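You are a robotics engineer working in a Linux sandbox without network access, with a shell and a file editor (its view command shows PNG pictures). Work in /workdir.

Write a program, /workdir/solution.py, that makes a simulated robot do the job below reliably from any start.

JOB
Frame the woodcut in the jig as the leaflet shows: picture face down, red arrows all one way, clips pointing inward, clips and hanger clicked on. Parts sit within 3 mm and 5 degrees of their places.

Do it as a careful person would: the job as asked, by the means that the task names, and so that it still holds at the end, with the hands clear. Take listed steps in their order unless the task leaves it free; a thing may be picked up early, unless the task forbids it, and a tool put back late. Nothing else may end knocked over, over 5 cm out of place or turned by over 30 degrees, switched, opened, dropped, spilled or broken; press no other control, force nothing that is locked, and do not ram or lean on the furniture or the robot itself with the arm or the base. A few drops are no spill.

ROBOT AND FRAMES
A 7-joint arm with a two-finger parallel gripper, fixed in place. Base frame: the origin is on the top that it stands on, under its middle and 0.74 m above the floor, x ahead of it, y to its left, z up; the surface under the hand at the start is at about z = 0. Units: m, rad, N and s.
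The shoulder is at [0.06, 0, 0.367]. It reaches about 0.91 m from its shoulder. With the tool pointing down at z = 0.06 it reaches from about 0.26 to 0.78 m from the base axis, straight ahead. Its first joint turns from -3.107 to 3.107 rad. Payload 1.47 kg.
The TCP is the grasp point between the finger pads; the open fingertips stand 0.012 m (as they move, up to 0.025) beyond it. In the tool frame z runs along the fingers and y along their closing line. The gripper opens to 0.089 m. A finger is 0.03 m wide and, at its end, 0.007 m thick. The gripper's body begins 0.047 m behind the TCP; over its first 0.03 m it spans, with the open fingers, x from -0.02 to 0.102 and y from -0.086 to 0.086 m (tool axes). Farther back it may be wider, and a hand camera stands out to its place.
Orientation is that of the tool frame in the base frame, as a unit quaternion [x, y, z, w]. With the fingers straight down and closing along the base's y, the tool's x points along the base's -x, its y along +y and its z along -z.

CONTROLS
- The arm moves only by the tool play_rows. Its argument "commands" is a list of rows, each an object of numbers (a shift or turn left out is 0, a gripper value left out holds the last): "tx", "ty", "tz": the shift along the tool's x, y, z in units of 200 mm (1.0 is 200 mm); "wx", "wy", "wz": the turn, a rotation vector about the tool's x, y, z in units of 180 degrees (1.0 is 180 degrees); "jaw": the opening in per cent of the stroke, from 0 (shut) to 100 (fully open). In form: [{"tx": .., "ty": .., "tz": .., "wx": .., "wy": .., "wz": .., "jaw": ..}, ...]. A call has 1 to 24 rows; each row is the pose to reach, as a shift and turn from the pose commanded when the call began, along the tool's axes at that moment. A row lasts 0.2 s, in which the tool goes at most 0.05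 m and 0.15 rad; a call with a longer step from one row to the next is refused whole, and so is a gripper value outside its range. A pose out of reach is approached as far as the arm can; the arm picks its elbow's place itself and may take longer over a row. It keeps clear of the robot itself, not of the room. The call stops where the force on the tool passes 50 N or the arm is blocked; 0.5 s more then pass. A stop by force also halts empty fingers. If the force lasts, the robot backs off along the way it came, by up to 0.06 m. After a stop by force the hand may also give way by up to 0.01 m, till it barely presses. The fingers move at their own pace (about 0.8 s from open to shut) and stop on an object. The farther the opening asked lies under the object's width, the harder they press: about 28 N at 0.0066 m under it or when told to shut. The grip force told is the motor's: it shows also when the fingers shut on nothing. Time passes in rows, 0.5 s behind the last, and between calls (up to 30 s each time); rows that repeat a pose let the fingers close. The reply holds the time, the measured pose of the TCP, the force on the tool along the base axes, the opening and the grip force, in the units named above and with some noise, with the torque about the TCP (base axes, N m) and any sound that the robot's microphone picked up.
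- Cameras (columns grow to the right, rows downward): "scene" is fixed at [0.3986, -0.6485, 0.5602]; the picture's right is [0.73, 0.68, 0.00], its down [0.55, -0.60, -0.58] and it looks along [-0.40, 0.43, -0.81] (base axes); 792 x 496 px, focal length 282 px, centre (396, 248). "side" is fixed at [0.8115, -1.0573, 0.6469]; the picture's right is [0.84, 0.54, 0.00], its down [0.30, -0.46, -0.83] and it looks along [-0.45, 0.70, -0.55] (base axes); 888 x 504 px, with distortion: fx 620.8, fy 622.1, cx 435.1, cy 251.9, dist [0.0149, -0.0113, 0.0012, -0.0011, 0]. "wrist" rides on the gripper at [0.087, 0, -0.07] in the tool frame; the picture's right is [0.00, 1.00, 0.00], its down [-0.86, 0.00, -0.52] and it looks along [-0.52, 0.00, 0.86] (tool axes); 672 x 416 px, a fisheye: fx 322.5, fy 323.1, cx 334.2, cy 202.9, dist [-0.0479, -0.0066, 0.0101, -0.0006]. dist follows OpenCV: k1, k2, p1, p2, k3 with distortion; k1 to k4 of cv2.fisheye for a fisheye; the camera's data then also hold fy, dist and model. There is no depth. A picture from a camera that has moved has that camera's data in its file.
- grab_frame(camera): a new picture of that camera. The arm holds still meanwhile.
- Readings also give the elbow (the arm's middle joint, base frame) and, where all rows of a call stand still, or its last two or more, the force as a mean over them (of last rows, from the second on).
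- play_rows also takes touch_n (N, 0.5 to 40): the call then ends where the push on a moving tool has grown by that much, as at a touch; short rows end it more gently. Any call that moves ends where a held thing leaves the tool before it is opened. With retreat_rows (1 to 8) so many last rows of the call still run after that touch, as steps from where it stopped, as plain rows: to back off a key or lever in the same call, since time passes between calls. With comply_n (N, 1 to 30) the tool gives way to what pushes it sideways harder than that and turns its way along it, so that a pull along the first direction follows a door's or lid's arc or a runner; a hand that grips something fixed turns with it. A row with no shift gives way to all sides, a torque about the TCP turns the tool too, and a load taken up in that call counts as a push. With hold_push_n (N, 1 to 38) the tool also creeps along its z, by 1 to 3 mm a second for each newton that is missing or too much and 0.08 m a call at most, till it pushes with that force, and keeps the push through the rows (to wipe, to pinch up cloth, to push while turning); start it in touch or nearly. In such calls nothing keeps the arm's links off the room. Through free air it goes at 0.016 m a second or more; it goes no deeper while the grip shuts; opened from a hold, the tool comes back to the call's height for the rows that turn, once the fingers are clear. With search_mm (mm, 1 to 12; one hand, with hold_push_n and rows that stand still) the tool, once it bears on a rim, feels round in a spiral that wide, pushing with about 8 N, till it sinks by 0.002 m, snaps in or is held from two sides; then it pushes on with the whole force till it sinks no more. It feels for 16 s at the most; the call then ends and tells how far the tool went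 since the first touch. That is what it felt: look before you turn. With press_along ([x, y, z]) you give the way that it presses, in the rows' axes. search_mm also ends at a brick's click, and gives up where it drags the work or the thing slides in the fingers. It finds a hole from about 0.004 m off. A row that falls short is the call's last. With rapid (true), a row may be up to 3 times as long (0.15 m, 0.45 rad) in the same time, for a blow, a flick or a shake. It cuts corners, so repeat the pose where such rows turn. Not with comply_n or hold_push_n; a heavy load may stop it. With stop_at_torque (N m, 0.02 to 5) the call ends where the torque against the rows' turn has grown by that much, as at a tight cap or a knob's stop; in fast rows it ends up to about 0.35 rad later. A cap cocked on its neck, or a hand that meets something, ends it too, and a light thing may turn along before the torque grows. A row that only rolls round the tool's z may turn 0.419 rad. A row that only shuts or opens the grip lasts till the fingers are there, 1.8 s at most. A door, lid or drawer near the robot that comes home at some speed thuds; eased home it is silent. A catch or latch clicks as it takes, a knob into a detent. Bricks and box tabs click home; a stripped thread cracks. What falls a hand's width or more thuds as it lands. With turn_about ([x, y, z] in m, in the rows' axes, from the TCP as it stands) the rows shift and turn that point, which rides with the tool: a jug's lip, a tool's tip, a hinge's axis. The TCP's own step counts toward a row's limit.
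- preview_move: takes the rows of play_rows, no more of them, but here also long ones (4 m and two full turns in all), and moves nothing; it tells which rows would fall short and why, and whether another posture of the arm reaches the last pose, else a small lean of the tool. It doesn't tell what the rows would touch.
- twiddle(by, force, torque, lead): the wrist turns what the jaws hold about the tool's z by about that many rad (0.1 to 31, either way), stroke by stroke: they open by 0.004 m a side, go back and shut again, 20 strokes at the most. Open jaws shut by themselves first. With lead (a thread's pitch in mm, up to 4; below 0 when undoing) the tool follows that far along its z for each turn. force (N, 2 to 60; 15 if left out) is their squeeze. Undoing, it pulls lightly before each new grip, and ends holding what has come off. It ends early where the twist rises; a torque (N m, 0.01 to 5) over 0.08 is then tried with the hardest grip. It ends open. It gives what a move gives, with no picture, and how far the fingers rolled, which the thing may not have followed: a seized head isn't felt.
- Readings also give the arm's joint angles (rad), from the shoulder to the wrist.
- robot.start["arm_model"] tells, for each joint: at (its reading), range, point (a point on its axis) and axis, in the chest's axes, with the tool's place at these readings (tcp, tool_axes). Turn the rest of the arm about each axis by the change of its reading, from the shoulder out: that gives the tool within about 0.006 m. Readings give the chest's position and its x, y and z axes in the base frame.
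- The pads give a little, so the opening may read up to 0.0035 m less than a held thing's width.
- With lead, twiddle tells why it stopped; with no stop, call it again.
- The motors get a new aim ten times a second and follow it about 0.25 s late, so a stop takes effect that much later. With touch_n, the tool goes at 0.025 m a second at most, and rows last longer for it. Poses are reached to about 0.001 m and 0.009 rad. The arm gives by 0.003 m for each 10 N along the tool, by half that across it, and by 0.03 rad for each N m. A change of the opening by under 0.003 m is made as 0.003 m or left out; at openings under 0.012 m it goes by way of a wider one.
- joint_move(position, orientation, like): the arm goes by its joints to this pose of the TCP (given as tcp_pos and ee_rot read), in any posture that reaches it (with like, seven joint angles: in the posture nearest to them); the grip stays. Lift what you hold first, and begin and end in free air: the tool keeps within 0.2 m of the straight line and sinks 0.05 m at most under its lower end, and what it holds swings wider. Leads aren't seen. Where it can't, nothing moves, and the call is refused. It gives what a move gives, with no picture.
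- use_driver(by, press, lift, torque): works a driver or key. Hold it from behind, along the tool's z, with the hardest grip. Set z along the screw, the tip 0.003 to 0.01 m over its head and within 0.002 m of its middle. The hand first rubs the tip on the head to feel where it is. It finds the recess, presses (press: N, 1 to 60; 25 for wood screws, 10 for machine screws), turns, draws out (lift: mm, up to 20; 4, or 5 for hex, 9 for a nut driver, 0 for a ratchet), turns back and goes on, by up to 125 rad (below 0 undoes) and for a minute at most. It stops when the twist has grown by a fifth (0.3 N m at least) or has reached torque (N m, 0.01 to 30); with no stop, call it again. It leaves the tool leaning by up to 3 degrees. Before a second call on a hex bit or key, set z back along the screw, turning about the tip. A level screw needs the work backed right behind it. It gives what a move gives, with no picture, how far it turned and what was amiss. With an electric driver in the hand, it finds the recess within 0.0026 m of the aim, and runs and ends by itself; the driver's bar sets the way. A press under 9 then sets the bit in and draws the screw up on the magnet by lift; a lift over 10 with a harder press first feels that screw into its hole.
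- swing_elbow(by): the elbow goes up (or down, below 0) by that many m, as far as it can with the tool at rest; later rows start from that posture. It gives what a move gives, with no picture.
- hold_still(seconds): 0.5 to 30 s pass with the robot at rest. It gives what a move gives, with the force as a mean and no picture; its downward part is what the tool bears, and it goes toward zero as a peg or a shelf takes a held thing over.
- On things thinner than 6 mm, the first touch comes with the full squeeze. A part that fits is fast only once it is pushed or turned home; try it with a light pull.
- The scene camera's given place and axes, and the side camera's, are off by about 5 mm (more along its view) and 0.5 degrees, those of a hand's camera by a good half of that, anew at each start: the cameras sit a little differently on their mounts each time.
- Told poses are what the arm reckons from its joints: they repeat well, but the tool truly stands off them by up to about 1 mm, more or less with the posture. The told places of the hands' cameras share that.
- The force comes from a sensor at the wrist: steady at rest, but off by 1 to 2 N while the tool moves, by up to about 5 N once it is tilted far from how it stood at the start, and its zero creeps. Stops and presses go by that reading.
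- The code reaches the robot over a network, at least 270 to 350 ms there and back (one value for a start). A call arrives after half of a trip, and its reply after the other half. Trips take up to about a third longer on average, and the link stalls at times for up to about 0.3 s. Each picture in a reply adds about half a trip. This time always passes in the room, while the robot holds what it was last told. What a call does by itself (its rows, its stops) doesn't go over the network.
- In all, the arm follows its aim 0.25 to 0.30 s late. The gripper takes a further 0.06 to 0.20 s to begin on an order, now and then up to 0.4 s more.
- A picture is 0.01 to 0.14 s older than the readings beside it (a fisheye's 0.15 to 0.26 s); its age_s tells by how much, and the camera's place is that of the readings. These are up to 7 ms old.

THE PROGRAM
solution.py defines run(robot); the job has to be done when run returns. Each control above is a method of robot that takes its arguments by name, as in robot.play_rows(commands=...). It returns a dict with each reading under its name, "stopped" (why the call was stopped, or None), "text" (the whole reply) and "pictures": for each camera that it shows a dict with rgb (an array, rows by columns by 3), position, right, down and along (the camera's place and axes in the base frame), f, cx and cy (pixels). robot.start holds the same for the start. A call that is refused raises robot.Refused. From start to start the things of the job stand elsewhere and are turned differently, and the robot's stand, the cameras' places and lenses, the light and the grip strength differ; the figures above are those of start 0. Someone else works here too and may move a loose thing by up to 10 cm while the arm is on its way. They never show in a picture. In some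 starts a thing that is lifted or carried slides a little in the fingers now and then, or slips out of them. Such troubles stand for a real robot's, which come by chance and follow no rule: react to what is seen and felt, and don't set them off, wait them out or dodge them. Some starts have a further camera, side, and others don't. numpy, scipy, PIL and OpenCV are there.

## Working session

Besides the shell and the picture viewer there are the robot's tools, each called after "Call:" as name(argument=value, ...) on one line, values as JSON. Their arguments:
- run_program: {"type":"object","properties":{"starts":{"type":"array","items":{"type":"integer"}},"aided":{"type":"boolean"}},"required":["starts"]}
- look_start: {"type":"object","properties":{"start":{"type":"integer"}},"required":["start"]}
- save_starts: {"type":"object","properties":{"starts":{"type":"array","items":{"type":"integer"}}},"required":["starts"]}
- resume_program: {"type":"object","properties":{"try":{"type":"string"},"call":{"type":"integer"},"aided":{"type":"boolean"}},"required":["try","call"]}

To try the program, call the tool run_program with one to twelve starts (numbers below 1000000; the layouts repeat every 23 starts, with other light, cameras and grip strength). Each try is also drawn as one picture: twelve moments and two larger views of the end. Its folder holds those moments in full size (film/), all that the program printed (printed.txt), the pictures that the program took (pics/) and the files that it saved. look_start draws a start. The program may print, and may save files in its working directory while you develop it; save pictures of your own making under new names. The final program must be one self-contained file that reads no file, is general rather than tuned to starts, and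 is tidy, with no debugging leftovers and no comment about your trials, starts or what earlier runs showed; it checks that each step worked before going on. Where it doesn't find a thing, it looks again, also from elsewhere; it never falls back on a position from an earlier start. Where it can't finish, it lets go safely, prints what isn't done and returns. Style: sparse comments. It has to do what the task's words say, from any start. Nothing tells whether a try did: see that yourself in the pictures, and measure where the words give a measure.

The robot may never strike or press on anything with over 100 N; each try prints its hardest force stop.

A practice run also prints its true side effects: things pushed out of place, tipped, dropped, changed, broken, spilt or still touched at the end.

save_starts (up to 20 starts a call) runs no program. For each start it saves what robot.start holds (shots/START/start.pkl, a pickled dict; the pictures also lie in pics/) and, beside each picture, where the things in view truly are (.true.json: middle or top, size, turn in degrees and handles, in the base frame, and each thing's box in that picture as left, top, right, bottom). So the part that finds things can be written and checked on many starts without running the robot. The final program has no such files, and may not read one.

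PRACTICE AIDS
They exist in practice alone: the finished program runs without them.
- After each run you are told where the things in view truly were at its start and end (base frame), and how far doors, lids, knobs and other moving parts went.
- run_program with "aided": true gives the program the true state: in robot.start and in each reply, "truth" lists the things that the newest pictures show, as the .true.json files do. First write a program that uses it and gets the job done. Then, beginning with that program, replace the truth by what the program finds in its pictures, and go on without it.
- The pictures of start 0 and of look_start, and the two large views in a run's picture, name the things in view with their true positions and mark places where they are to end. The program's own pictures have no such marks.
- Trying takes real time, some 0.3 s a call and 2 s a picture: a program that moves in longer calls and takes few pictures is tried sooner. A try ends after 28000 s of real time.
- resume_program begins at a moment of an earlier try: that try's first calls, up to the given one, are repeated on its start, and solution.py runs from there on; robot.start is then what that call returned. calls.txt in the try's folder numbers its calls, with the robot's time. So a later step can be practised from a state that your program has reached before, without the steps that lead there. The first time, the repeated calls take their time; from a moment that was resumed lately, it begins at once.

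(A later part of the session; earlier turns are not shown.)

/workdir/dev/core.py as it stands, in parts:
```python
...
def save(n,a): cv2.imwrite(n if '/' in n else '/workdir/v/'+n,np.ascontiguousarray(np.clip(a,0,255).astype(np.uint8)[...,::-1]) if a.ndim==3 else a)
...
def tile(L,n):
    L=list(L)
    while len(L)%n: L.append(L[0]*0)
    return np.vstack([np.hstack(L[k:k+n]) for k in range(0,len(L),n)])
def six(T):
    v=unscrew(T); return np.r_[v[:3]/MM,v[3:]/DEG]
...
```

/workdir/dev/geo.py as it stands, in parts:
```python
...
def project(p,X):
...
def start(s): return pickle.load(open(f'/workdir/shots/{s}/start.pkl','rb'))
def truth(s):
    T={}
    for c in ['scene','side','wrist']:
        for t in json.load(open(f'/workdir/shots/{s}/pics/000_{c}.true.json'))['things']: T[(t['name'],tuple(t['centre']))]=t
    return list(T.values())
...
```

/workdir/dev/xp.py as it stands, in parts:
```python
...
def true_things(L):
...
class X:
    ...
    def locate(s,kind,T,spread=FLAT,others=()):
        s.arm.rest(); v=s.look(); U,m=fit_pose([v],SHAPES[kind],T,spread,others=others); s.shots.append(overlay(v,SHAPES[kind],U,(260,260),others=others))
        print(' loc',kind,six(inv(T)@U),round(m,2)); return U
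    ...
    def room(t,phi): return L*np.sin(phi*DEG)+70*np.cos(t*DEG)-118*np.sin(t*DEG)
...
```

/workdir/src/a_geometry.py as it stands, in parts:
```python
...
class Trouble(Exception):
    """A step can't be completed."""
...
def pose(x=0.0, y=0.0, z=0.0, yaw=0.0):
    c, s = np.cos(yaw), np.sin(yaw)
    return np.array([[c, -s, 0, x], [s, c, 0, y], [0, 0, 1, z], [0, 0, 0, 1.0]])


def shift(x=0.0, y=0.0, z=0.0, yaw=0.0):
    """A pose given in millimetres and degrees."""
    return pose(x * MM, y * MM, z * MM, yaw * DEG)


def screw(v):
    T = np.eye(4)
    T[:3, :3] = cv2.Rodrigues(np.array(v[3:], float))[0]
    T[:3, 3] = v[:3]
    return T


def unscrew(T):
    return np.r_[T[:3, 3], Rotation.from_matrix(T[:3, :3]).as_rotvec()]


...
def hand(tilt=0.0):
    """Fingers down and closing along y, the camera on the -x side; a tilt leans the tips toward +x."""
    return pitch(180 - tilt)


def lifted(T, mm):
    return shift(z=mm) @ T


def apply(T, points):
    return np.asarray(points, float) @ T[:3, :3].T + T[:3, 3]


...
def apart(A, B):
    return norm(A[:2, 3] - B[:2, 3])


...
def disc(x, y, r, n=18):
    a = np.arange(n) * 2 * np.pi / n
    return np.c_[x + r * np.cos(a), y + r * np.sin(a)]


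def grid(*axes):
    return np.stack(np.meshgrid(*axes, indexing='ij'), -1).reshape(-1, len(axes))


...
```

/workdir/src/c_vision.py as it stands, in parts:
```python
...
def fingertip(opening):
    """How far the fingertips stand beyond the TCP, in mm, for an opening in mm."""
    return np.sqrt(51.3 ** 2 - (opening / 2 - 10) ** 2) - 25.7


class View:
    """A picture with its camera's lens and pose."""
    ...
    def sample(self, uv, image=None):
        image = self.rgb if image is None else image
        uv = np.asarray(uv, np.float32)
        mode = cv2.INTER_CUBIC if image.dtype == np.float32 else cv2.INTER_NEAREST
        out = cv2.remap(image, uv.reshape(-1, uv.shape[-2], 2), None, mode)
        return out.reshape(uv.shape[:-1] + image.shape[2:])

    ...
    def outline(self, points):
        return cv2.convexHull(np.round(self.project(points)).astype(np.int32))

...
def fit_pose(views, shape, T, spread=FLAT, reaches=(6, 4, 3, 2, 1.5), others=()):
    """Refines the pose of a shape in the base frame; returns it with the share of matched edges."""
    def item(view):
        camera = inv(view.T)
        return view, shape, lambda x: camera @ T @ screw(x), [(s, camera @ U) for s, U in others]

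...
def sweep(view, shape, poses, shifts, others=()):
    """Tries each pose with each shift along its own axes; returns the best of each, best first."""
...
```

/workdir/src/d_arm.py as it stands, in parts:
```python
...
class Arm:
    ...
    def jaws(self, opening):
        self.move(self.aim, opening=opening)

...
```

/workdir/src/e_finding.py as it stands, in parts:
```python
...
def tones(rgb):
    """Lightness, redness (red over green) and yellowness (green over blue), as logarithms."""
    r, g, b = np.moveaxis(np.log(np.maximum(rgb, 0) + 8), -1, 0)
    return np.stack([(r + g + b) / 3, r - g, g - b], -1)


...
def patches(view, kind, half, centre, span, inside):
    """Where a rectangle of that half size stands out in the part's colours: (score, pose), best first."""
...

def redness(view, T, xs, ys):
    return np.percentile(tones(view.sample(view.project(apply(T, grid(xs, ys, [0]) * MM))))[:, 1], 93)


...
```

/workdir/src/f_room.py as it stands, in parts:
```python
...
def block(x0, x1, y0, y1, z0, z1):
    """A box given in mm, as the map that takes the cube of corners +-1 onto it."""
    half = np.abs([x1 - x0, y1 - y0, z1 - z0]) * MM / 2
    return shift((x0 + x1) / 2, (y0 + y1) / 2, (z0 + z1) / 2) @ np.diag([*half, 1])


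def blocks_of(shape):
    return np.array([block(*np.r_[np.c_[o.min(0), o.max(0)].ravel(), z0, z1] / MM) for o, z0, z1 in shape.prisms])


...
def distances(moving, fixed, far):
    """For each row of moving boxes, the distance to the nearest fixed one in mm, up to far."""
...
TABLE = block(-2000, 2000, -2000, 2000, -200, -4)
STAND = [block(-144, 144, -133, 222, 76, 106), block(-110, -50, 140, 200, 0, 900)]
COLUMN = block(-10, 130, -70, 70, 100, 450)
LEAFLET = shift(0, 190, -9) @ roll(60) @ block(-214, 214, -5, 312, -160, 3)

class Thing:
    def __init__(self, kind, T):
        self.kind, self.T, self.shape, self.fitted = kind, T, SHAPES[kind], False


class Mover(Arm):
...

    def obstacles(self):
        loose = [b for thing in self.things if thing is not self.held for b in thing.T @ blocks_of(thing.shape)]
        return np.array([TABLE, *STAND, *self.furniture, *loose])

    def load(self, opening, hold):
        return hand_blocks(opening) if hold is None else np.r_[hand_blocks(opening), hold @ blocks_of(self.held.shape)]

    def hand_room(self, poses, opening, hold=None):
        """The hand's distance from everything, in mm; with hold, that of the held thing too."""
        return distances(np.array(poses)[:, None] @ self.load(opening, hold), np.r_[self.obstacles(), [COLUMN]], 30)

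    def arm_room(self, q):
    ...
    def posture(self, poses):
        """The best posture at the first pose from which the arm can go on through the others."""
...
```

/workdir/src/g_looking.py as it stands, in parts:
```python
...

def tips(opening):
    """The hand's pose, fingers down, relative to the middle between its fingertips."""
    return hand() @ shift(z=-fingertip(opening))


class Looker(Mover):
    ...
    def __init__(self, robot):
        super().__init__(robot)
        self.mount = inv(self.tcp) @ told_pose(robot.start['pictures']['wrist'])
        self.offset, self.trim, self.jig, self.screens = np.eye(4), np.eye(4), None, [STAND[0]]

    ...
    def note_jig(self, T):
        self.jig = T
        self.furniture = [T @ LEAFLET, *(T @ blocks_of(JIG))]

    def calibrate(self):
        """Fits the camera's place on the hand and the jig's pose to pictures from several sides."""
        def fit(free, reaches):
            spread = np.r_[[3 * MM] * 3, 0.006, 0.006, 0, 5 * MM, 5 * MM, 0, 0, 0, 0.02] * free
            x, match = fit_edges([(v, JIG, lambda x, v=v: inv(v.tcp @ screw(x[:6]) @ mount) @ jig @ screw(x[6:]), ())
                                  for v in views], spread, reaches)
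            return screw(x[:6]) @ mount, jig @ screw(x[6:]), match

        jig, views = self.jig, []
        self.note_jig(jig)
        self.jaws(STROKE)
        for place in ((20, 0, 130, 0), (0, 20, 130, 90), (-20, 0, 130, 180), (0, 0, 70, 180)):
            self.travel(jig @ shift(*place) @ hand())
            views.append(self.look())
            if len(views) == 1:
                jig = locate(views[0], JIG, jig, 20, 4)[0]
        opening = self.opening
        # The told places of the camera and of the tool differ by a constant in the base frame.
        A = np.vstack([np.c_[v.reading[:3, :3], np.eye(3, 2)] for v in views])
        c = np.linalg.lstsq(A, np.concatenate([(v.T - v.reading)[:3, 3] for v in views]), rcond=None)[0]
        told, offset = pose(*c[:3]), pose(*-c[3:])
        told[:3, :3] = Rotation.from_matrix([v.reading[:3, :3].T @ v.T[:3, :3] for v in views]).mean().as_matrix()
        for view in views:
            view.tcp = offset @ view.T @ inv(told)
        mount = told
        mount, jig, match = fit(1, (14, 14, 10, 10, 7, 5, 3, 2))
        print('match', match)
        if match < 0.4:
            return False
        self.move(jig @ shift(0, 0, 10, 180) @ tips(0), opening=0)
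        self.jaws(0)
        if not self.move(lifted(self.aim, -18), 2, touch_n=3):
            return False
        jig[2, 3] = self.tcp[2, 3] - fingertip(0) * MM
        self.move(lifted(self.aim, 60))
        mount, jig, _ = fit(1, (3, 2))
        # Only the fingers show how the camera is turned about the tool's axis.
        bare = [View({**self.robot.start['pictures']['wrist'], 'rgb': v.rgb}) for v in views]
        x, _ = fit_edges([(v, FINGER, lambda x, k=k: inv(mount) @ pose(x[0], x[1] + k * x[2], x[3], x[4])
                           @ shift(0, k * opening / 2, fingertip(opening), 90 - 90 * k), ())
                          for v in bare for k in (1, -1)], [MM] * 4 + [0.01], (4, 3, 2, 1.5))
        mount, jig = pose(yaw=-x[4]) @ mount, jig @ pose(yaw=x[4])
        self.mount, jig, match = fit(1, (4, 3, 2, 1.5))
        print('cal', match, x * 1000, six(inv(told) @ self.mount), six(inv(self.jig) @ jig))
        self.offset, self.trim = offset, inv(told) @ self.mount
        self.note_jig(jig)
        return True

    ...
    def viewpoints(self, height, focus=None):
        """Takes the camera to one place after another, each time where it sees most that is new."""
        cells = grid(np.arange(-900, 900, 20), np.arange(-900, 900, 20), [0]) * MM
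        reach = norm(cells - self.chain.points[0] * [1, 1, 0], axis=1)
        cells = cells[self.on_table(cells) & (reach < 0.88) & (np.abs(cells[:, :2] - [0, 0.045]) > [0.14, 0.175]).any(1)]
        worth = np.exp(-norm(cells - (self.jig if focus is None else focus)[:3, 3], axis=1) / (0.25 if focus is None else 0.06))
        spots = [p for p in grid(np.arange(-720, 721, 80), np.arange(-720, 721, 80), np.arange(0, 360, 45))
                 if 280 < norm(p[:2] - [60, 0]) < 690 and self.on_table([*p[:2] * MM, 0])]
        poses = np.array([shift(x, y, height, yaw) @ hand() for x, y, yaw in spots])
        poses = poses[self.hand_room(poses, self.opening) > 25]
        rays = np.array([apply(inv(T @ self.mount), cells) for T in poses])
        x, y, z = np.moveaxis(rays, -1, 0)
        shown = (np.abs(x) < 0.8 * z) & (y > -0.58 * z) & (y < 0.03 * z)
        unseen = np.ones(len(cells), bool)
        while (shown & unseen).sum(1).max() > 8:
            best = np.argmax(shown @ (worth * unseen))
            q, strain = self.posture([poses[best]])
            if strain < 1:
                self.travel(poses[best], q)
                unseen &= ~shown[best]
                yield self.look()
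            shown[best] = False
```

View /workdir/v/a.png

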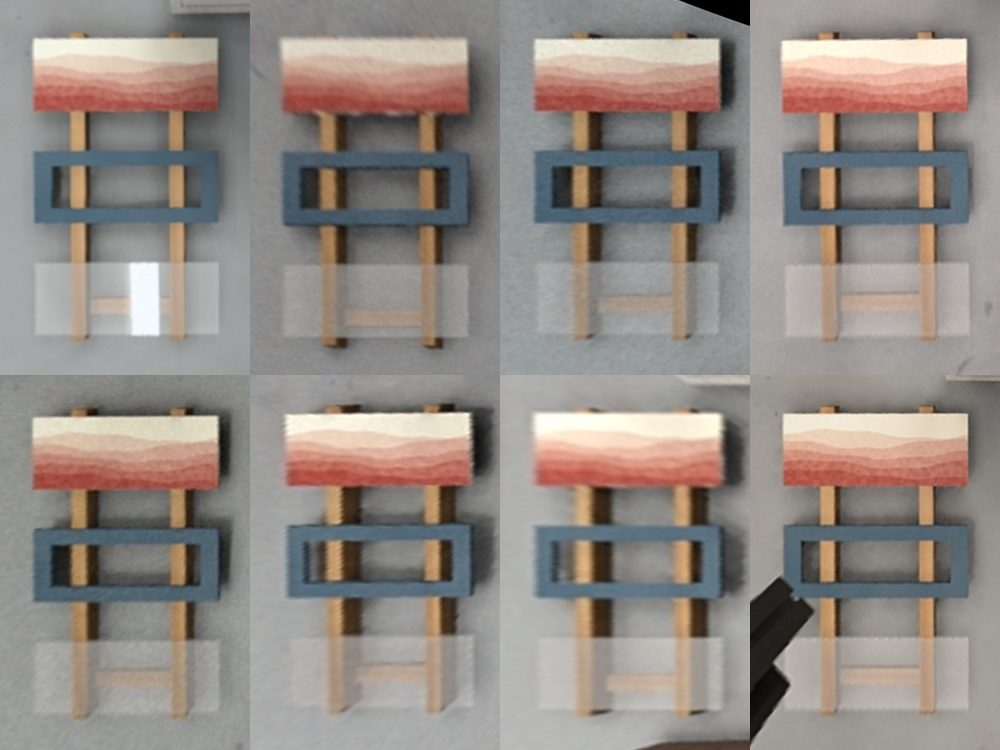

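```bash
cd /workdir; ls runs; grep -h -E "^(push|touch|search)" runs/00[5-9]*/printed.txt | cut -c1-170 | head -24; grep -l "CK card" runs/*/printed.txt; grep -h "truth key" runs/*/printed.txt | head -5
```

```text
003_start0
004_start0
005_start0
006_start0
007_start0
008_start0
009_start0
010_start0
011_start0
012_start0
013_start0
014_start0
015_start0
016_start1
016_start2
017_start1
017_start10
017_start13
017_start17
017_start18
017_start3
017_start5
017_start8
touch jig t 28.6 inJ [ 0.17 -0.37 24.98] err [ 0.17  0.37  0.07 -0.   -0.16  0.25] F [0.1, -0.1, 0.3] o 0.0 20.2  
touch t 182.3 inJ [82.52 39.46 46.98] err [-0.22  0.14 -0.01 -0.1   0.17 -0.17] F [0.0, 0.0, 0.1] o 9.5 28.0 row 8: TOUCH 
search t 200.4 inJ [81.89 37.36 46.68] err [ 0.37 -0.49 -2.22 -0.    0.    0.  ] F [-0.6, 3.9, 7.5] o 9.5 27.8  {'the tool went since the first touch': [0.0019, -0.0007, 
push t 210.2 inJ [82.2  38.06 50.68] err [-0.41  0.56 -0.02 -0.52 -0.14 -0.27] F [-0.2, 0.1, 1.5] o 0.0 22.1 row 14: TOUCH 
touch t 236.9 inJ [-83.4   38.73  46.68] err [ 0.03  0.05  0.04  0.08  0.08 -0.  ] F [0.0, -0.1, 0.2] o 9.5 27.5 row 8: TOUCH 
search t 255.0 inJ [-82.2   39.02  46.68] err [ 0.56 -0.38 -2.83 -0.    0.    0.  ] F [-4.5, 0.9, 9.4] o 9.5 27.9  {'the tool went since the first touch': [-0.0001, 0.001
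push t 264.4 inJ [-81.93  35.91  50.98] err [-0.93  2.7  -0.07 -0.19 -0.05 -1.43] F [-0.3, 0.7, 1.5] o 0.0 23.0 row 14: TOUCH 
touch t 229.2 inJ [ 84.08 -38.    47.92] err [ 0.43 -0.09 -0.1   0.03  0.14 -0.3 ] F [0.1, -0.2, 0.1] o 9.5 27.8  
push t 237.5 inJ [ 82.28 -39.3   51.32] err [-1.43 -0.36 -8.7  -0.06  0.15 -0.11] F [-3.2, 4.4, 20.3] o 0.0 22.1  
touch t 265.9 inJ [-84.22 -38.59  47.42] err [ 0.13  0.27 -0.88 -0.06 -0.21  0.1 ] F [-0.1, -0.1, 1.9] o 9.5 28.1  
push t 273.9 inJ [-85.22 -39.19  51.62] err [-0.72  1.63 -9.   -0.11 -0.04  0.05] F [-4.0, 4.9, 15.4] o 0.0 22.0  
touch t 299.7 inJ [82.74 38.3  58.82] err [-0.13  0.72 -0.01 -0.18  0.13  0.04] F [0.1, -0.1, 0.4] o 9.5 27.7 row 4: TOUCH 
search t 304.6 inJ [84.34 39.9  47.22] err [-0.01  0.12 -0.33 -0.   -0.    0.  ] F [0.5, -0.6, 1.1] o 9.5 28.1 row 3: it sank and bears again, or is held from two sides; 
push t 312.6 inJ [82.64 38.5  51.22] err [-0.61  0.68 -8.6  -0.26  0.02  0.15] F [-4.6, 5.9, 22.4] o 0.0 21.9  
touch t 340.8 inJ [-84.16  38.01  47.62] err [-0.27 -0.08  0.02  0.02 -0.15 -0.29] F [0.0, 0.2, 0.4] o 9.5 27.3 row 8: TOUCH 
push t 348.8 inJ [-84.86  37.91  51.42] err [-1.38 -0.47 -8.8  -0.02  0.26  0.15] F [-2.8, 7.5, 19.6] o 0.0 22.3  
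runs/012_start0/printed.txt
runs/013_start0/printed.txt
  truth key [ 83.7   37.54   9.28   0.     0.   134.39]
  truth key [ 83.7   37.54   9.28   0.     0.   134.39]
  truth key [ -83.29   39.33    9.28   -0.     -0.   -135.61]
```

```bash
cd /workdir/dev; ls ../runs/013_start0/ ../runs/013_start0/pics | tail -22 | tr '\n' ' '; python3 - <<'E'
import cv2
a=cv2.imread('/workdir/runs/013_start0/fits.png'); print(a.shape); cv2.imwrite('/workdir/v/a.png',a)
E
```

```text
446_wrist.json 446_wrist.png 454_wrist.json 454_wrist.png 460_wrist.json 460_wrist.png 468_wrist.json 468_wrist.png 476_wrist.json 476_wrist.png 477_side.json 477_side.png 481_wrist.json 481_wrist.png 486_wrist.json 486_wrist.png 494_wrist.json 494_wrist.png 496_wrist.json 496_wrist.png 504_wrist.json 504_wrist.png (780, 1560, 3)
```

View /workdir/v/a.png

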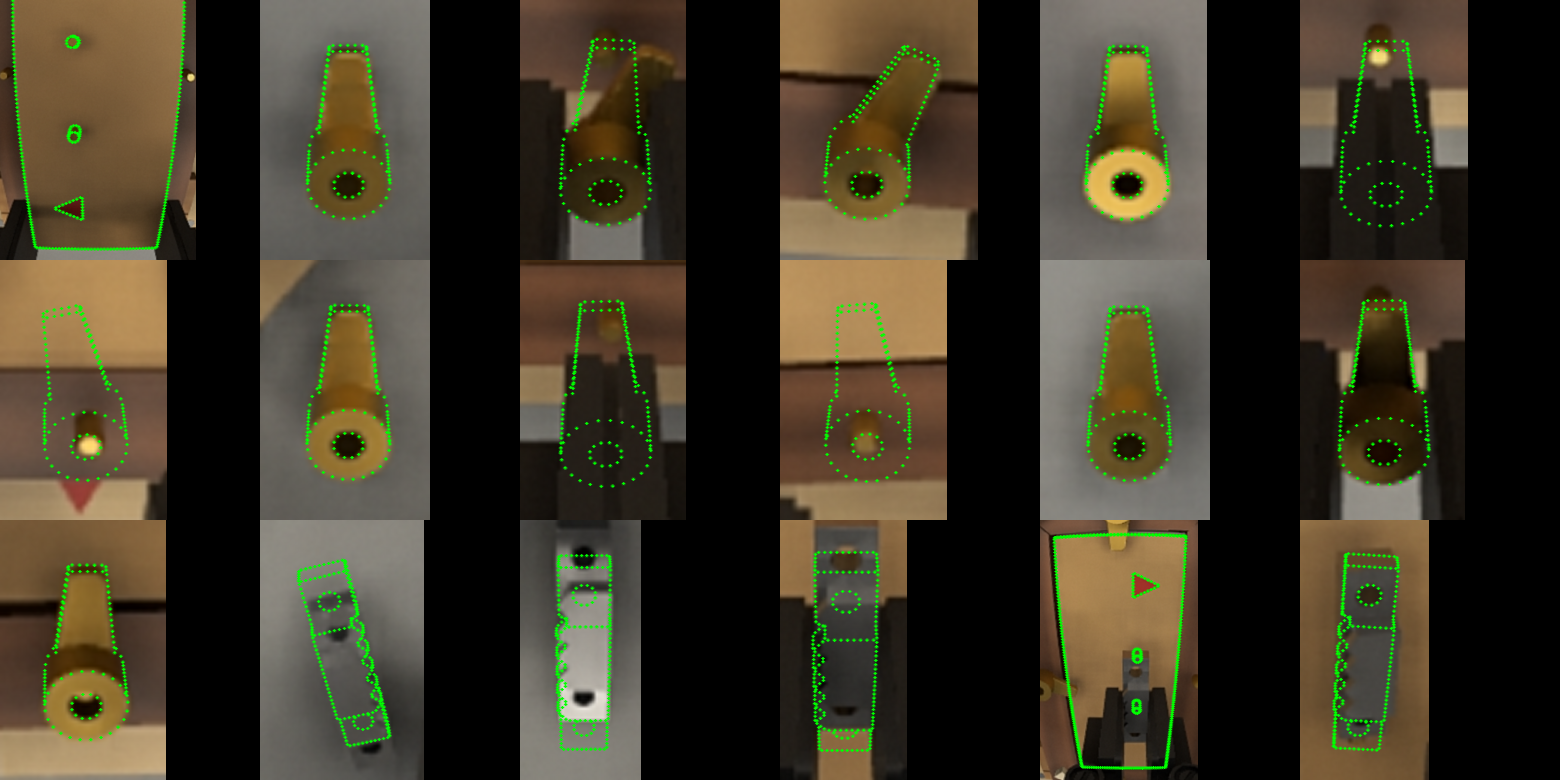

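```bash
cd /workdir/src; python3 - <<'E'
import re
s=open('e_finding.py').read()
a=s.index('def redness('); 
s=s[:a]+'''def arrow_contrast(view, jig):
    """How much redder the jig is at its arrow than across from it."""
    cells = grid(np.arange(-12, 13, 2), np.arange(56, 78, 2), [0]) * MM
    here, across = (tones(view.sample(view.project(apply(jig @ shift(yaw=a), cells))))[:, 1] for a in (0, 180))
    return np.percentile(here, 93) - np.percentile(across, 93)


def find_jig(view):
    """The pose of the large pale board, turned by its red arrow, or None."""
    found = patches(view, 'jig', np.array([124, 79]) * MM, [0, 0, 9 * MM], 0.83, lambda points: True)
    if not found or found[0][0] < 0.6:
        return None
    T = lifted(found[0][1], 9)
    contrast = arrow_contrast(view, T)
    return T @ shift(yaw=180 * (contrast < 0)) if abs(contrast) > 0.12 else None


def red_print(view, T):
    """The share of a sheet that is printed red, and on which side of its long axis that lies."""
    cells = grid(np.arange(-68, 69, 1.5), np.arange(-25.5, 26, 1.5), [2.5]) * MM
    uv = view.project(apply(T, cells))
    seen, tone = view.sample(uv, view.valid) > 0, tones(view.sample(uv))
    red = seen & (tone[:, 1] - tone[:, 2] > 0.35)
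    return red.sum() / (seen.sum() + 1), np.sign(cells[red, 1].sum())


def detect(view, kind, inside):
    """All places where a picture may show a part of that kind: (certainty, pose)."""
    shape, found = SHAPES[kind], []
    low, high = shape.corners.min(0), shape.corners.max(0)
    half, middle = (high - low)[:2] / 2, (high + low) / 2
    levels = (RACK, 0) if kind in SHEETS else (0,)
    centre = [*view.T[:2, 3], levels[0] * MM + 0.7 * high[2]]
    for score, T in patches(view, kind, half, centre, 1.3 * view.T[2, 3], inside)[:6]:
        score = 0.55 if kind == 'pane' else score
        if score > 0.3:
            turns = range(0, 360, 15) if shape.radius < 25 * MM else [a + b for a in (0, 180) for b in range(-4, 5, 2)]
            poses = [T @ shift(0, 0, z, a) @ pose(*-middle[:2]) for a in turns for z in levels]
            steps = np.arange(-7, 8) * view.T[2, 3] / 230
            for _, U in sweep(view, shape, poses, grid(steps, steps, [0]))[:3]:
                U, match = fit_pose([view], shape, U, FLAT, (3, 2, 2, 1.5))
                found.append((match * score, U))
    return found
'''
open('e_finding.py','w').write(s)

s=open('f_room.py').read()
s=s.replace('''        self.kind, self.T, self.shape, self.fitted = kind, T, SHAPES[kind], False
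''','''        self.kind, self.T, self.shape = kind, T, SHAPES[kind]
        self.fitted = self.face_up = False

    @property
    def blocks(self):
        return self.T @ blocks_of(self.shape)
''')
s=s.replace('''    def obstacles(self):
        loose = [b for thing in self.things if thing is not self.held for b in thing.T @ blocks_of(thing.shape)]
        return np.array([TABLE, *STAND, *self.furniture, *loose])
''','''    def obstacles(self, but=None):
        parts = [b for thing in self.things if thing not in (self.held, but) for b in thing.blocks]
        return np.array([TABLE, *STAND, *self.furniture, *parts])
''')
s=s.replace('''    def hand_room(self, poses, opening, hold=None):
        """The hand's distance from everything, in mm; with hold, that of the held thing too."""
        return distances(np.array(poses)[:, None] @ self.load(opening, hold), np.r_[self.obstacles(), [COLUMN]], 30)
''','''    def hand_room(self, poses, opening, hold=None, but=None):
        """The hand's distance from everything, in mm; with hold, that of the held thing too."""
        return distances(np.array(poses)[:, None] @ self.load(opening, hold), np.r_[self.obstacles(but), [COLUMN]], 30)
''')
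s=s.replace('''LEAFLET =''','''SLATS = {'mount': block(-44, 44, -128, 128, -12, -2), 'backing': block(-44, 44, -38, 38, -12, -2)}
LEAFLET =''')
open('f_room.py','w').write(s)

s=open('g_looking.py').read()
s=s.replace('''def tips(opening):
    """The hand's pose, fingers down, relative to the middle between its fingertips."""
    return hand() @ shift(z=-fingertip(opening))
''','''COUNTS = {'mount': 1, 'backing': 1, 'card': 1, 'pane': 1, 'long rail': 2, 'short rail': 2, 'clip': 4, 'key': 4,
          'hanger': 1}


def tips(opening, tilt=0):
    """The hand's pose relative to the lowest point between its fingertips."""
    return hand(tilt) @ shift(-15 * np.sign(tilt), 0, -fingertip(opening))
''')
s=s.replace("self.offset, self.trim, self.jig, self.screens = np.eye(4), np.eye(4), None, [STAND[0]]","self.offset, self.trim, self.jig, self.rack = np.eye(4), np.eye(4), None, None")
s=s.replace('''            if len(views) == 1:
                jig = locate(views[0], JIG, jig, 20, 4)[0]
''','')
s=s.replace('''        mount = told
        mount, jig, match = fit(1, (14, 14, 10, 10, 7, 5, 3, 2))
        print('match', match)
        if match < 0.4:
            return False
''','''        ahead, behind = (locate(view, JIG, jig, 24, 4)[0] for view in views[:3:2])
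        jig = ahead @ screw(unscrew(inv(ahead) @ behind) / 2)
        mount = pose(*(jig - ahead)[:3, 3] @ views[0].tcp[:3, :3]) @ told
        mount, jig, match = fit(1, (10, 7, 5, 3, 2))
        if match < 0.5 or arrow_contrast(views[1], jig) < 0.2:
            return False
''')
s=s.replace("def fit(free, reaches):","def fit(reaches):").replace(", 0, 0, 0, 0.02] * free",", 0, 0, 0, 0.02]").replace("fit(1, ","fit(")
s=s.replace("        print('cal', match, x * 1000, six(inv(told) @ self.mount), six(inv(self.jig) @ jig))\n","").replace("self.mount, jig, match = fit(","self.mount, jig, _ = fit(")
s=s.replace("if 280 < norm(p[:2] - [60, 0]) < 690 and","if 280 < norm(p[:2] - [60, 0]) < 690 and")
s+='''
    def screened(self, view):
        """Rules out the jig, the leaflet and the robot's stand."""
        for B in (self.jig @ block(-125, 125, -80, 80, -9, 0), self.jig @ LEAFLET, STAND[0]):
            points = apply(B, grid(*[np.linspace(-1, 1, 9)] * 3))
            points = points[apply(inv(view.T), points)[:, 2] > 0.02]
            if len(points):
                cv2.fillConvexPoly(view.valid, view.outline(points), 0)
        return view

    def missing(self):
        return [kind for kind, n in COUNTS.items() if sum(thing.kind == kind for thing in self.things) < n]

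    def note_things(self, views):
        """Adds the missing parts that the pictures show, where no other part is known to lie."""
        for kind in self.missing():
            found = [item for view in views for item in detect(view, kind, self.on_table)]
            if kind == 'pane' and self.rack is not None:
                found += [locate(view, SHAPES[kind], self.rack @ shift(0, y), 6, 2)[::-1]
                          for view in views for y in (-90, 90) if apart(view.T, self.rack) < 0.4]
            for certainty, T in sorted(found, key=lambda item: -item[0]):
                thing, taken = Thing(kind, T), [b for other in self.things for b in other.blocks]
                column = np.array([T @ block(-4, 4, -4, 4, -30, 30), *thing.blocks[:3] @ np.diag([0.5, 0.5, 1, 1])])
                if certainty > 0.3 and kind in self.missing() and distances(column[None], np.array([COLUMN, *taken]), 1) > 0:
                    self.things.append(thing)
                    if kind in SLATS and T[2, 3] > RACK * MM / 2 and not any(other.fitted for other in self.things):
                        self.furniture.append(T @ SLATS[kind])
                        self.rack = T if kind == 'mount' else self.rack

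    def survey(self):
        self.note_things([self.screened(view) for view in self.viewpoints(240)])

    def search(self, kind, focus):
        """Looks round, nearest to the focus first, until all parts of a kind are known."""
        self.jaws(STROKE)
        for height in (200, 150):
            for view in self.viewpoints(height, focus):
                self.note_things([self.screened(view)])
                if kind not in self.missing():
                    return
        raise Trouble(f'a {kind} was not found')
'''
open('g_looking.py','w').write(s)
E
cat > h_gripping.py <<'E'


# Gripping

class Grip:
    """A way to take a part: the hand's pose in the part's frame, and the jaws' width before and on it."""

    def __init__(self, place, tilt, width, opening, fits):
        self.T, self.width, self.opening, self.fits = place @ tips(width, tilt), width, opening, fits


TILTS = (0, -15, -30, -45, 15, 25)


def grips_of(thing):
    """All grips for a part, best first. Those that fit will do for putting it into the frame."""
    kind, grips = thing.kind, []
    for tilt in TILTS:
        upright = tilt == 0
        if 'rail' in kind:
            aside = 30 if kind == 'long rail' else 12
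            grips += [Grip(shift(x, 0, 12, turn), tilt, 22, opening, upright)
                      for x in (0, aside, -aside) for opening in (40, 31) for turn in (0, 180)]
        elif kind == 'key':
            grips += [Grip(shift(0, 0, 11.5 if upright else 5, turn), tilt, width, width + play, upright)
                      for turn, width in ((0, 9.5), (180, 9.5), (90, 16.5), (270, 16.5)) for play in (16, 8)]
        elif kind == 'clip':
            grips += [Grip(shift(0, 0, 3.5, 22.5 + 45 * k), tilt, 12.1, opening, upright)
                      for k in (3, 4, 0, 7, 2, 5, 1, 6) for opening in (26, 20)]
        elif kind == 'hanger':
            grips += [Grip(shift(0, 0, 3.5 if upright else 1.5, turn), tilt, 10.1, opening, upright)
                      for opening in (26, 18) for turn in (0, 180)]
            grips += [Grip(shift(0, 0, 1.5, turn), tilt, 44, 56, False) for turn in (90, 270)]
        else:
            x, z = (59, 0) if thing.T[2, 3] < RACK * MM / 2 else (62.5, -2.5) if upright else (65, -6)
            grips += [Grip(shift(yaw=end) @ shift(x, 0, z, turn), tilt, 58, 70, True)
                      for turn in (0, 180) for end in (0, 180)]
    if 'rail' in kind:
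        grips += [Grip(shift(0, 0, 22.5, turn), -45, 4.9, 20, False) for turn in range(0, 360, 30)]
    return grips


def turning_grips():
    """Slanted grips on a card's end, in which it can pivot."""
    grips = [Grip(shift(yaw=end) @ shift(74, 0, 1.25) @ hand(tilt) @ shift(-8, 0, 8) @ inv(hand(tilt)), tilt, 58, 70, True)
             for tilt in (-35, -45, -27) for end in (0, 180)]
    return grips
E
cd ../dev; cat > f1.py <<'E'
from core import *
from xp import true_things
import geo,sys,time
JS=pickle.load(open('jigs.pkl','rb'))
class R: pass
def world(k,cls=None):
    r=R(); r.start=geo.start(k); a=(cls or Looker)(r); a.note_jig(JS[k]); TT=true_things(geo.truth(k)); a.things=[Thing(*t) for t in TT]
    for kind,T in TT:
        if kind in SLATS: a.furniture.append(T@SLATS[kind])
        if kind=='mount': a.rack=T
    return a
ORDER=['long rail','short rail','key','pane','mount','card','backing','clip']
if __name__=='__main__':
  print([round(float(arrow_contrast(View(geo.start(k)['pictures']['scene']),find_jig(View(geo.start(k)['pictures']['scene'])))),2) for k in range(26)])
  for k in range(23):
    a=world(k); out=[]; t0=time.time()
    for kind in ORDER:
        for th in [t for t in a.things if t.kind==kind]:
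            G=turning_grips() if kind=='card' else grips_of(th); res=None; room=[]
            for i,g in enumerate(G):
                P=[lifted(th.T@g.T,z) for z in (50,25,0)]
                room.append(a.hand_room(P,g.opening,but=th).min())
                if room[-1]>2.5 and a.posture(P)[0] is not None: res=i; break
            rho=norm(th.T[:2,3]-[.06,0])
            if res is None: out.append(f'!!{kind} rho{rho:.2f} room{max(room):.0f}')
            else:
                tilt=np.degrees(np.arccos(-g.T[2,2]))
                if tilt>1 and kind!='card' or not g.fits or (kind=='card' and res>1): out.append(f'{kind} rho{rho:.2f} #{res} t{tilt:.0f} w{g.width}')
            a.things.remove(th)
    print(k,len(true_things(geo.truth(k))),round(time.time()-t0,1),out)
E
python3 f1.py
```

```text
[0.71, 0.59, 0.56, 0.25, 0.83, 0.39, 0.25, 0.61, 0.78, 0.62, 0.44, 0.79, 0.42, 0.67, 0.44, 0.64, 0.18, 0.67, 0.46, 0.75, 0.42, 0.59, 0.52, 0.53, 0.38, 0.17]
0 16 0.3 ['long rail rho0.75 #21 t15 w22', 'clip rho0.47 #20 t15 w12.1']
1 16 0.6 ['long rail rho0.77 #74 t45 w4.9', 'card rho0.64 #4 t27 w58']
2 16 0.3 ['long rail rho0.74 #13 t15 w22', 'pane rho0.78 #4 t15 w58', '!!clip rho0.54 room-4']
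3 16 0.7 ['long rail rho0.79 #74 t45 w4.9', '!!key rho0.58 room2', 'pane rho0.79 #4 t15 w58', 'mount rho0.79 #4 t15 w58', '!!card rho0.79 room9']
4 16 0.4 ['long rail rho0.74 #21 t15 w22', 'pane rho0.79 #4 t15 w58', 'clip rho0.22 #16 t15 w12.1']
5 16 0.3 ['long rail rho0.78 #16 t15 w22', '!!key rho0.61 room2', 'key rho0.20 #26 t45 w9.5']
6 16 0.3 ['long rail rho0.76 #21 t15 w22']
7 16 0.9 ['long rail rho0.74 #74 t45 w4.9', 'key rho0.17 #14 t15 w16.5', '!!key rho0.44 room2', 'pane rho0.80 #4 t15 w58', 'clip rho0.23 #18 t15 w12.1']
8 16 0.2 ['key rho0.24 #12 t15 w16.5', 'pane rho0.78 #4 t15 w58']
9 16 0.4 ['long rail rho0.79 #16 t15 w22', 'short rail rho0.23 #12 t15 w22', 'key rho0.20 #27 t45 w9.5', '!!card rho0.64 room9', '!!backing rho0.14 room-13']
10 16 0.3 ['long rail rho0.77 #21 t15 w22', 'backing rho0.18 #5 t15 w58']
11 16 0.3 ['long rail rho0.80 #25 t30 w22', 'key rho0.23 #8 t15 w9.5', 'backing rho0.19 #5 t15 w58']
12 16 0.3 ['long rail rho0.78 #25 t30 w22', '!!backing rho0.14 room-8']
13 16 0.3 ['long rail rho0.81 #24 t30 w22', 'backing rho0.19 #5 t15 w58', 'clip rho0.32 #26 t15 w12.1']
14 16 0.2 ['key rho0.17 #26 t45 w9.5', '!!card rho0.66 room9', 'backing rho0.19 #5 t15 w58']
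15 16 0.6 ['long rail rho0.81 #73 t45 w4.9', 'clip rho0.38 #24 t15 w12.1']
16 16 0.3 ['long rail rho0.74 #21 t15 w22', '!!key rho0.14 room-19', 'backing rho0.19 #5 t15 w58']
17 16 0.1 ['key rho0.27 #18 t30 w9.5']
18 16 0.2 ['long rail rho0.76 #16 t15 w22', '!!key rho0.30 room1']
19 16 0.7 ['long rail rho0.83 #75 t45 w4.9', 'key rho0.20 #8 t15 w9.5', 'key rho0.23 #16 t30 w9.5']
20 16 0.8 ['long rail rho0.84 #81 t45 w4.9', '!!card rho0.63 room9']
21 16 0.9 ['long rail rho0.82 #82 t45 w4.9']
22 16 0.7 ['long rail rho0.81 #74 t45 w4.9']
```

```bash
cd /workdir/dev; cat > f2.py <<'E'
from f1 import *
def plan(a,mark=None,size=500,span=.95,centre=(.3,0)):
    im=np.full((size,size,3),255,np.uint8)
    px=lambda p:np.round(np.c_[size/2-(p[:,1]-centre[1])/span*size/2,size/2-(p[:,0]-centre[0])/span*size/2]*16).astype(np.int32)
    def draw(B,c): cv2.polylines(im,[cv2.convexHull(px(apply(B,grid([-1,1],[-1,1],[-1,1]))))],True,c,1,cv2.LINE_AA,4)
    for B in STAND+a.furniture: draw(B,(120,120,120))
    for t in a.things:
        for B in t.blocks: draw(B,(255,0,0) if t is mark else (0,0,200))
    cv2.polylines(im,[px(disc(.06,0,.715,90))],True,(0,160,0),1,cv2.LINE_AA,4)
    return im
if __name__=='__main__':
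  L=[]
  for k,kind,rho in [(2,'clip',.54),(3,'key',.58),(5,'key',.61),(7,'key',.44),(18,'key',.30),(16,'key',.14),(9,'backing',.14),(12,'backing',.14),(3,'card',.79),(9,'card',.64),(14,'card',.66),(20,'card',.63)]:
    a=world(k); th=min([t for t in a.things if t.kind==kind],key=lambda t:abs(norm(t.T[:2,3]-[.06,0])-rho))
    im=plan(a,th,350,.1 if kind in('key','clip') and rho>.2 else .3 if kind!='card' else .5,th.T[:2,3]); cv2.putText(im,f'{k} {kind}',(3,15),0,.5,(0,0,0)); L.append(im)
  save('a.png',tile(L,4))
E
python3 f2.py
```

```text
(no output)
```

View /workdir/v/a.png

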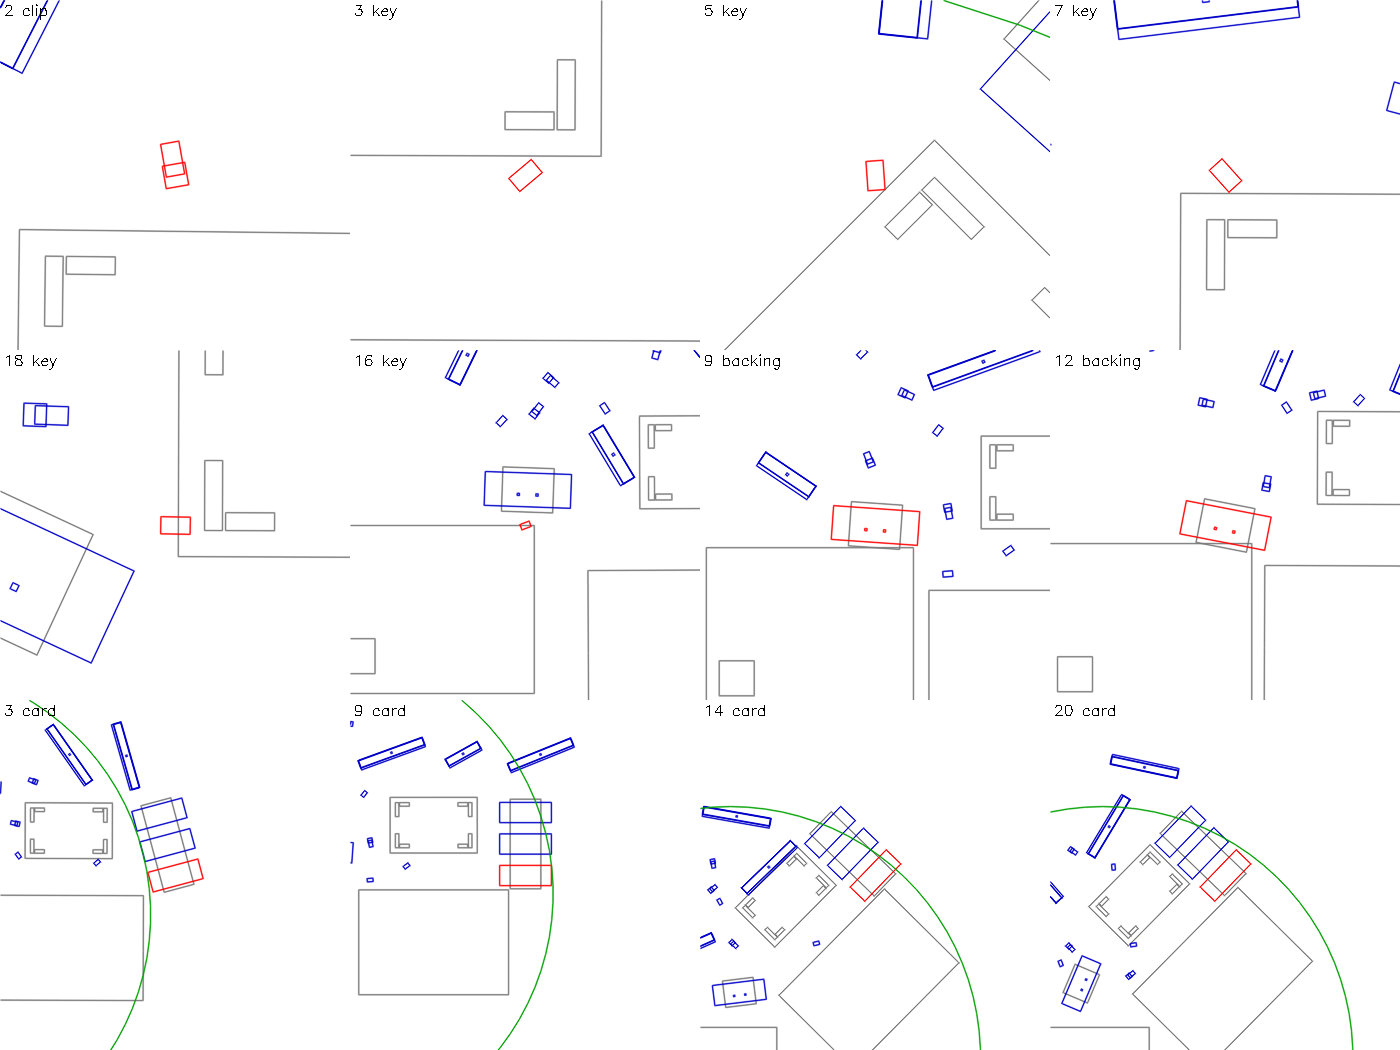

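```bash
cd /workdir/dev; cat > f3.py <<'E'
from f1 import *
L=[]
for k,kind,rho in [(2,'clip',.54),(3,'key',.58),(18,'key',.30),(16,'key',.14),(9,'backing',.14),(12,'backing',.14)]:
    a=world(k); th=min([t for t in a.things if t.kind==kind],key=lambda t:abs(norm(t.T[:2,3]-[.06,0])-rho))
    t=min(geo.truth(k),key=lambda t:norm(np.array(t['centre'][:2])-th.T[:2,3])); print(k,{x:t[x] for x in ('name','centre','foot_top_z','tilt','yaw')},six(inv(a.jig)@th.T))
    s=geo.start(k)
    for c in ('scene','side'):
        if c not in s['pictures']: L.append(np.zeros((300,300,3),np.uint8)); continue
        p=s['pictures'][c]; u,v=geo.project(p,th.T[:3,3]); r=(25 if c=='scene' else 35) if rho>.2 else 75
        L.append(cv2.resize(cv2.getRectSubPix(p['rgb'],(2*r,2*r),(float(u),float(v))),(300,300),interpolation=cv2.INTER_CUBIC))
save('a.png',tile(L,4))
for k in range(26):
    for t in geo.truth(k):
        if t['tilt']>1 or (t['foot_top_z'][0] not in (0,0.012) and abs(t['foot_top_z'][0])>0.0006 and abs(t['foot_top_z'][0]-.012)>0.0006): print(k,t['name'],t['tilt'],t['foot_top_z'],t['centre'])
E
python3 f3.py
```

```text
2 {'name': 'frame clip', 'centre': [0.359, -0.449, 0.006], 'foot_top_z': [0.0, 0.011], 'tilt': 0, 'yaw': -80.0} [  35.68 -111.43   -9.      0.      0.    -79.33]
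3 {'name': 'dovetail key', 'centre': [0.209, -0.562, 0.009], 'foot_top_z': [0.0, 0.017], 'tilt': 0, 'yaw': -50.0} [ -81.32   90.66   -9.     -0.     -0.   -139.79]
18 {'name': 'dovetail key', 'centre': [0.124, -0.295, 0.009], 'foot_top_z': [0.0, 0.017], 'tilt': 0, 'yaw': -91.0} [126.13  61.71  -9.     0.     0.   179.2 ]
16 {'name': 'dovetail key', 'centre': [0.144, -0.118, 0.009], 'foot_top_z': [0.0, 0.017], 'tilt': 0, 'yaw': 110.0} [320.7  107.14  -9.     0.     0.    19.73]
9 {'name': 'backing board', 'centre': [0.182, -0.068, 0.017], 'foot_top_z': [0.012, 0.022], 'tilt': 0, 'yaw': 86.0} [305.56  73.75   3.     0.     0.    -4.01]
12 {'name': 'backing board', 'centre': [0.175, -0.088, 0.017], 'foot_top_z': [0.012, 0.022], 'tilt': 0, 'yaw': 79.0} [281.69 116.74   3.     0.     0.   -10.76]
```

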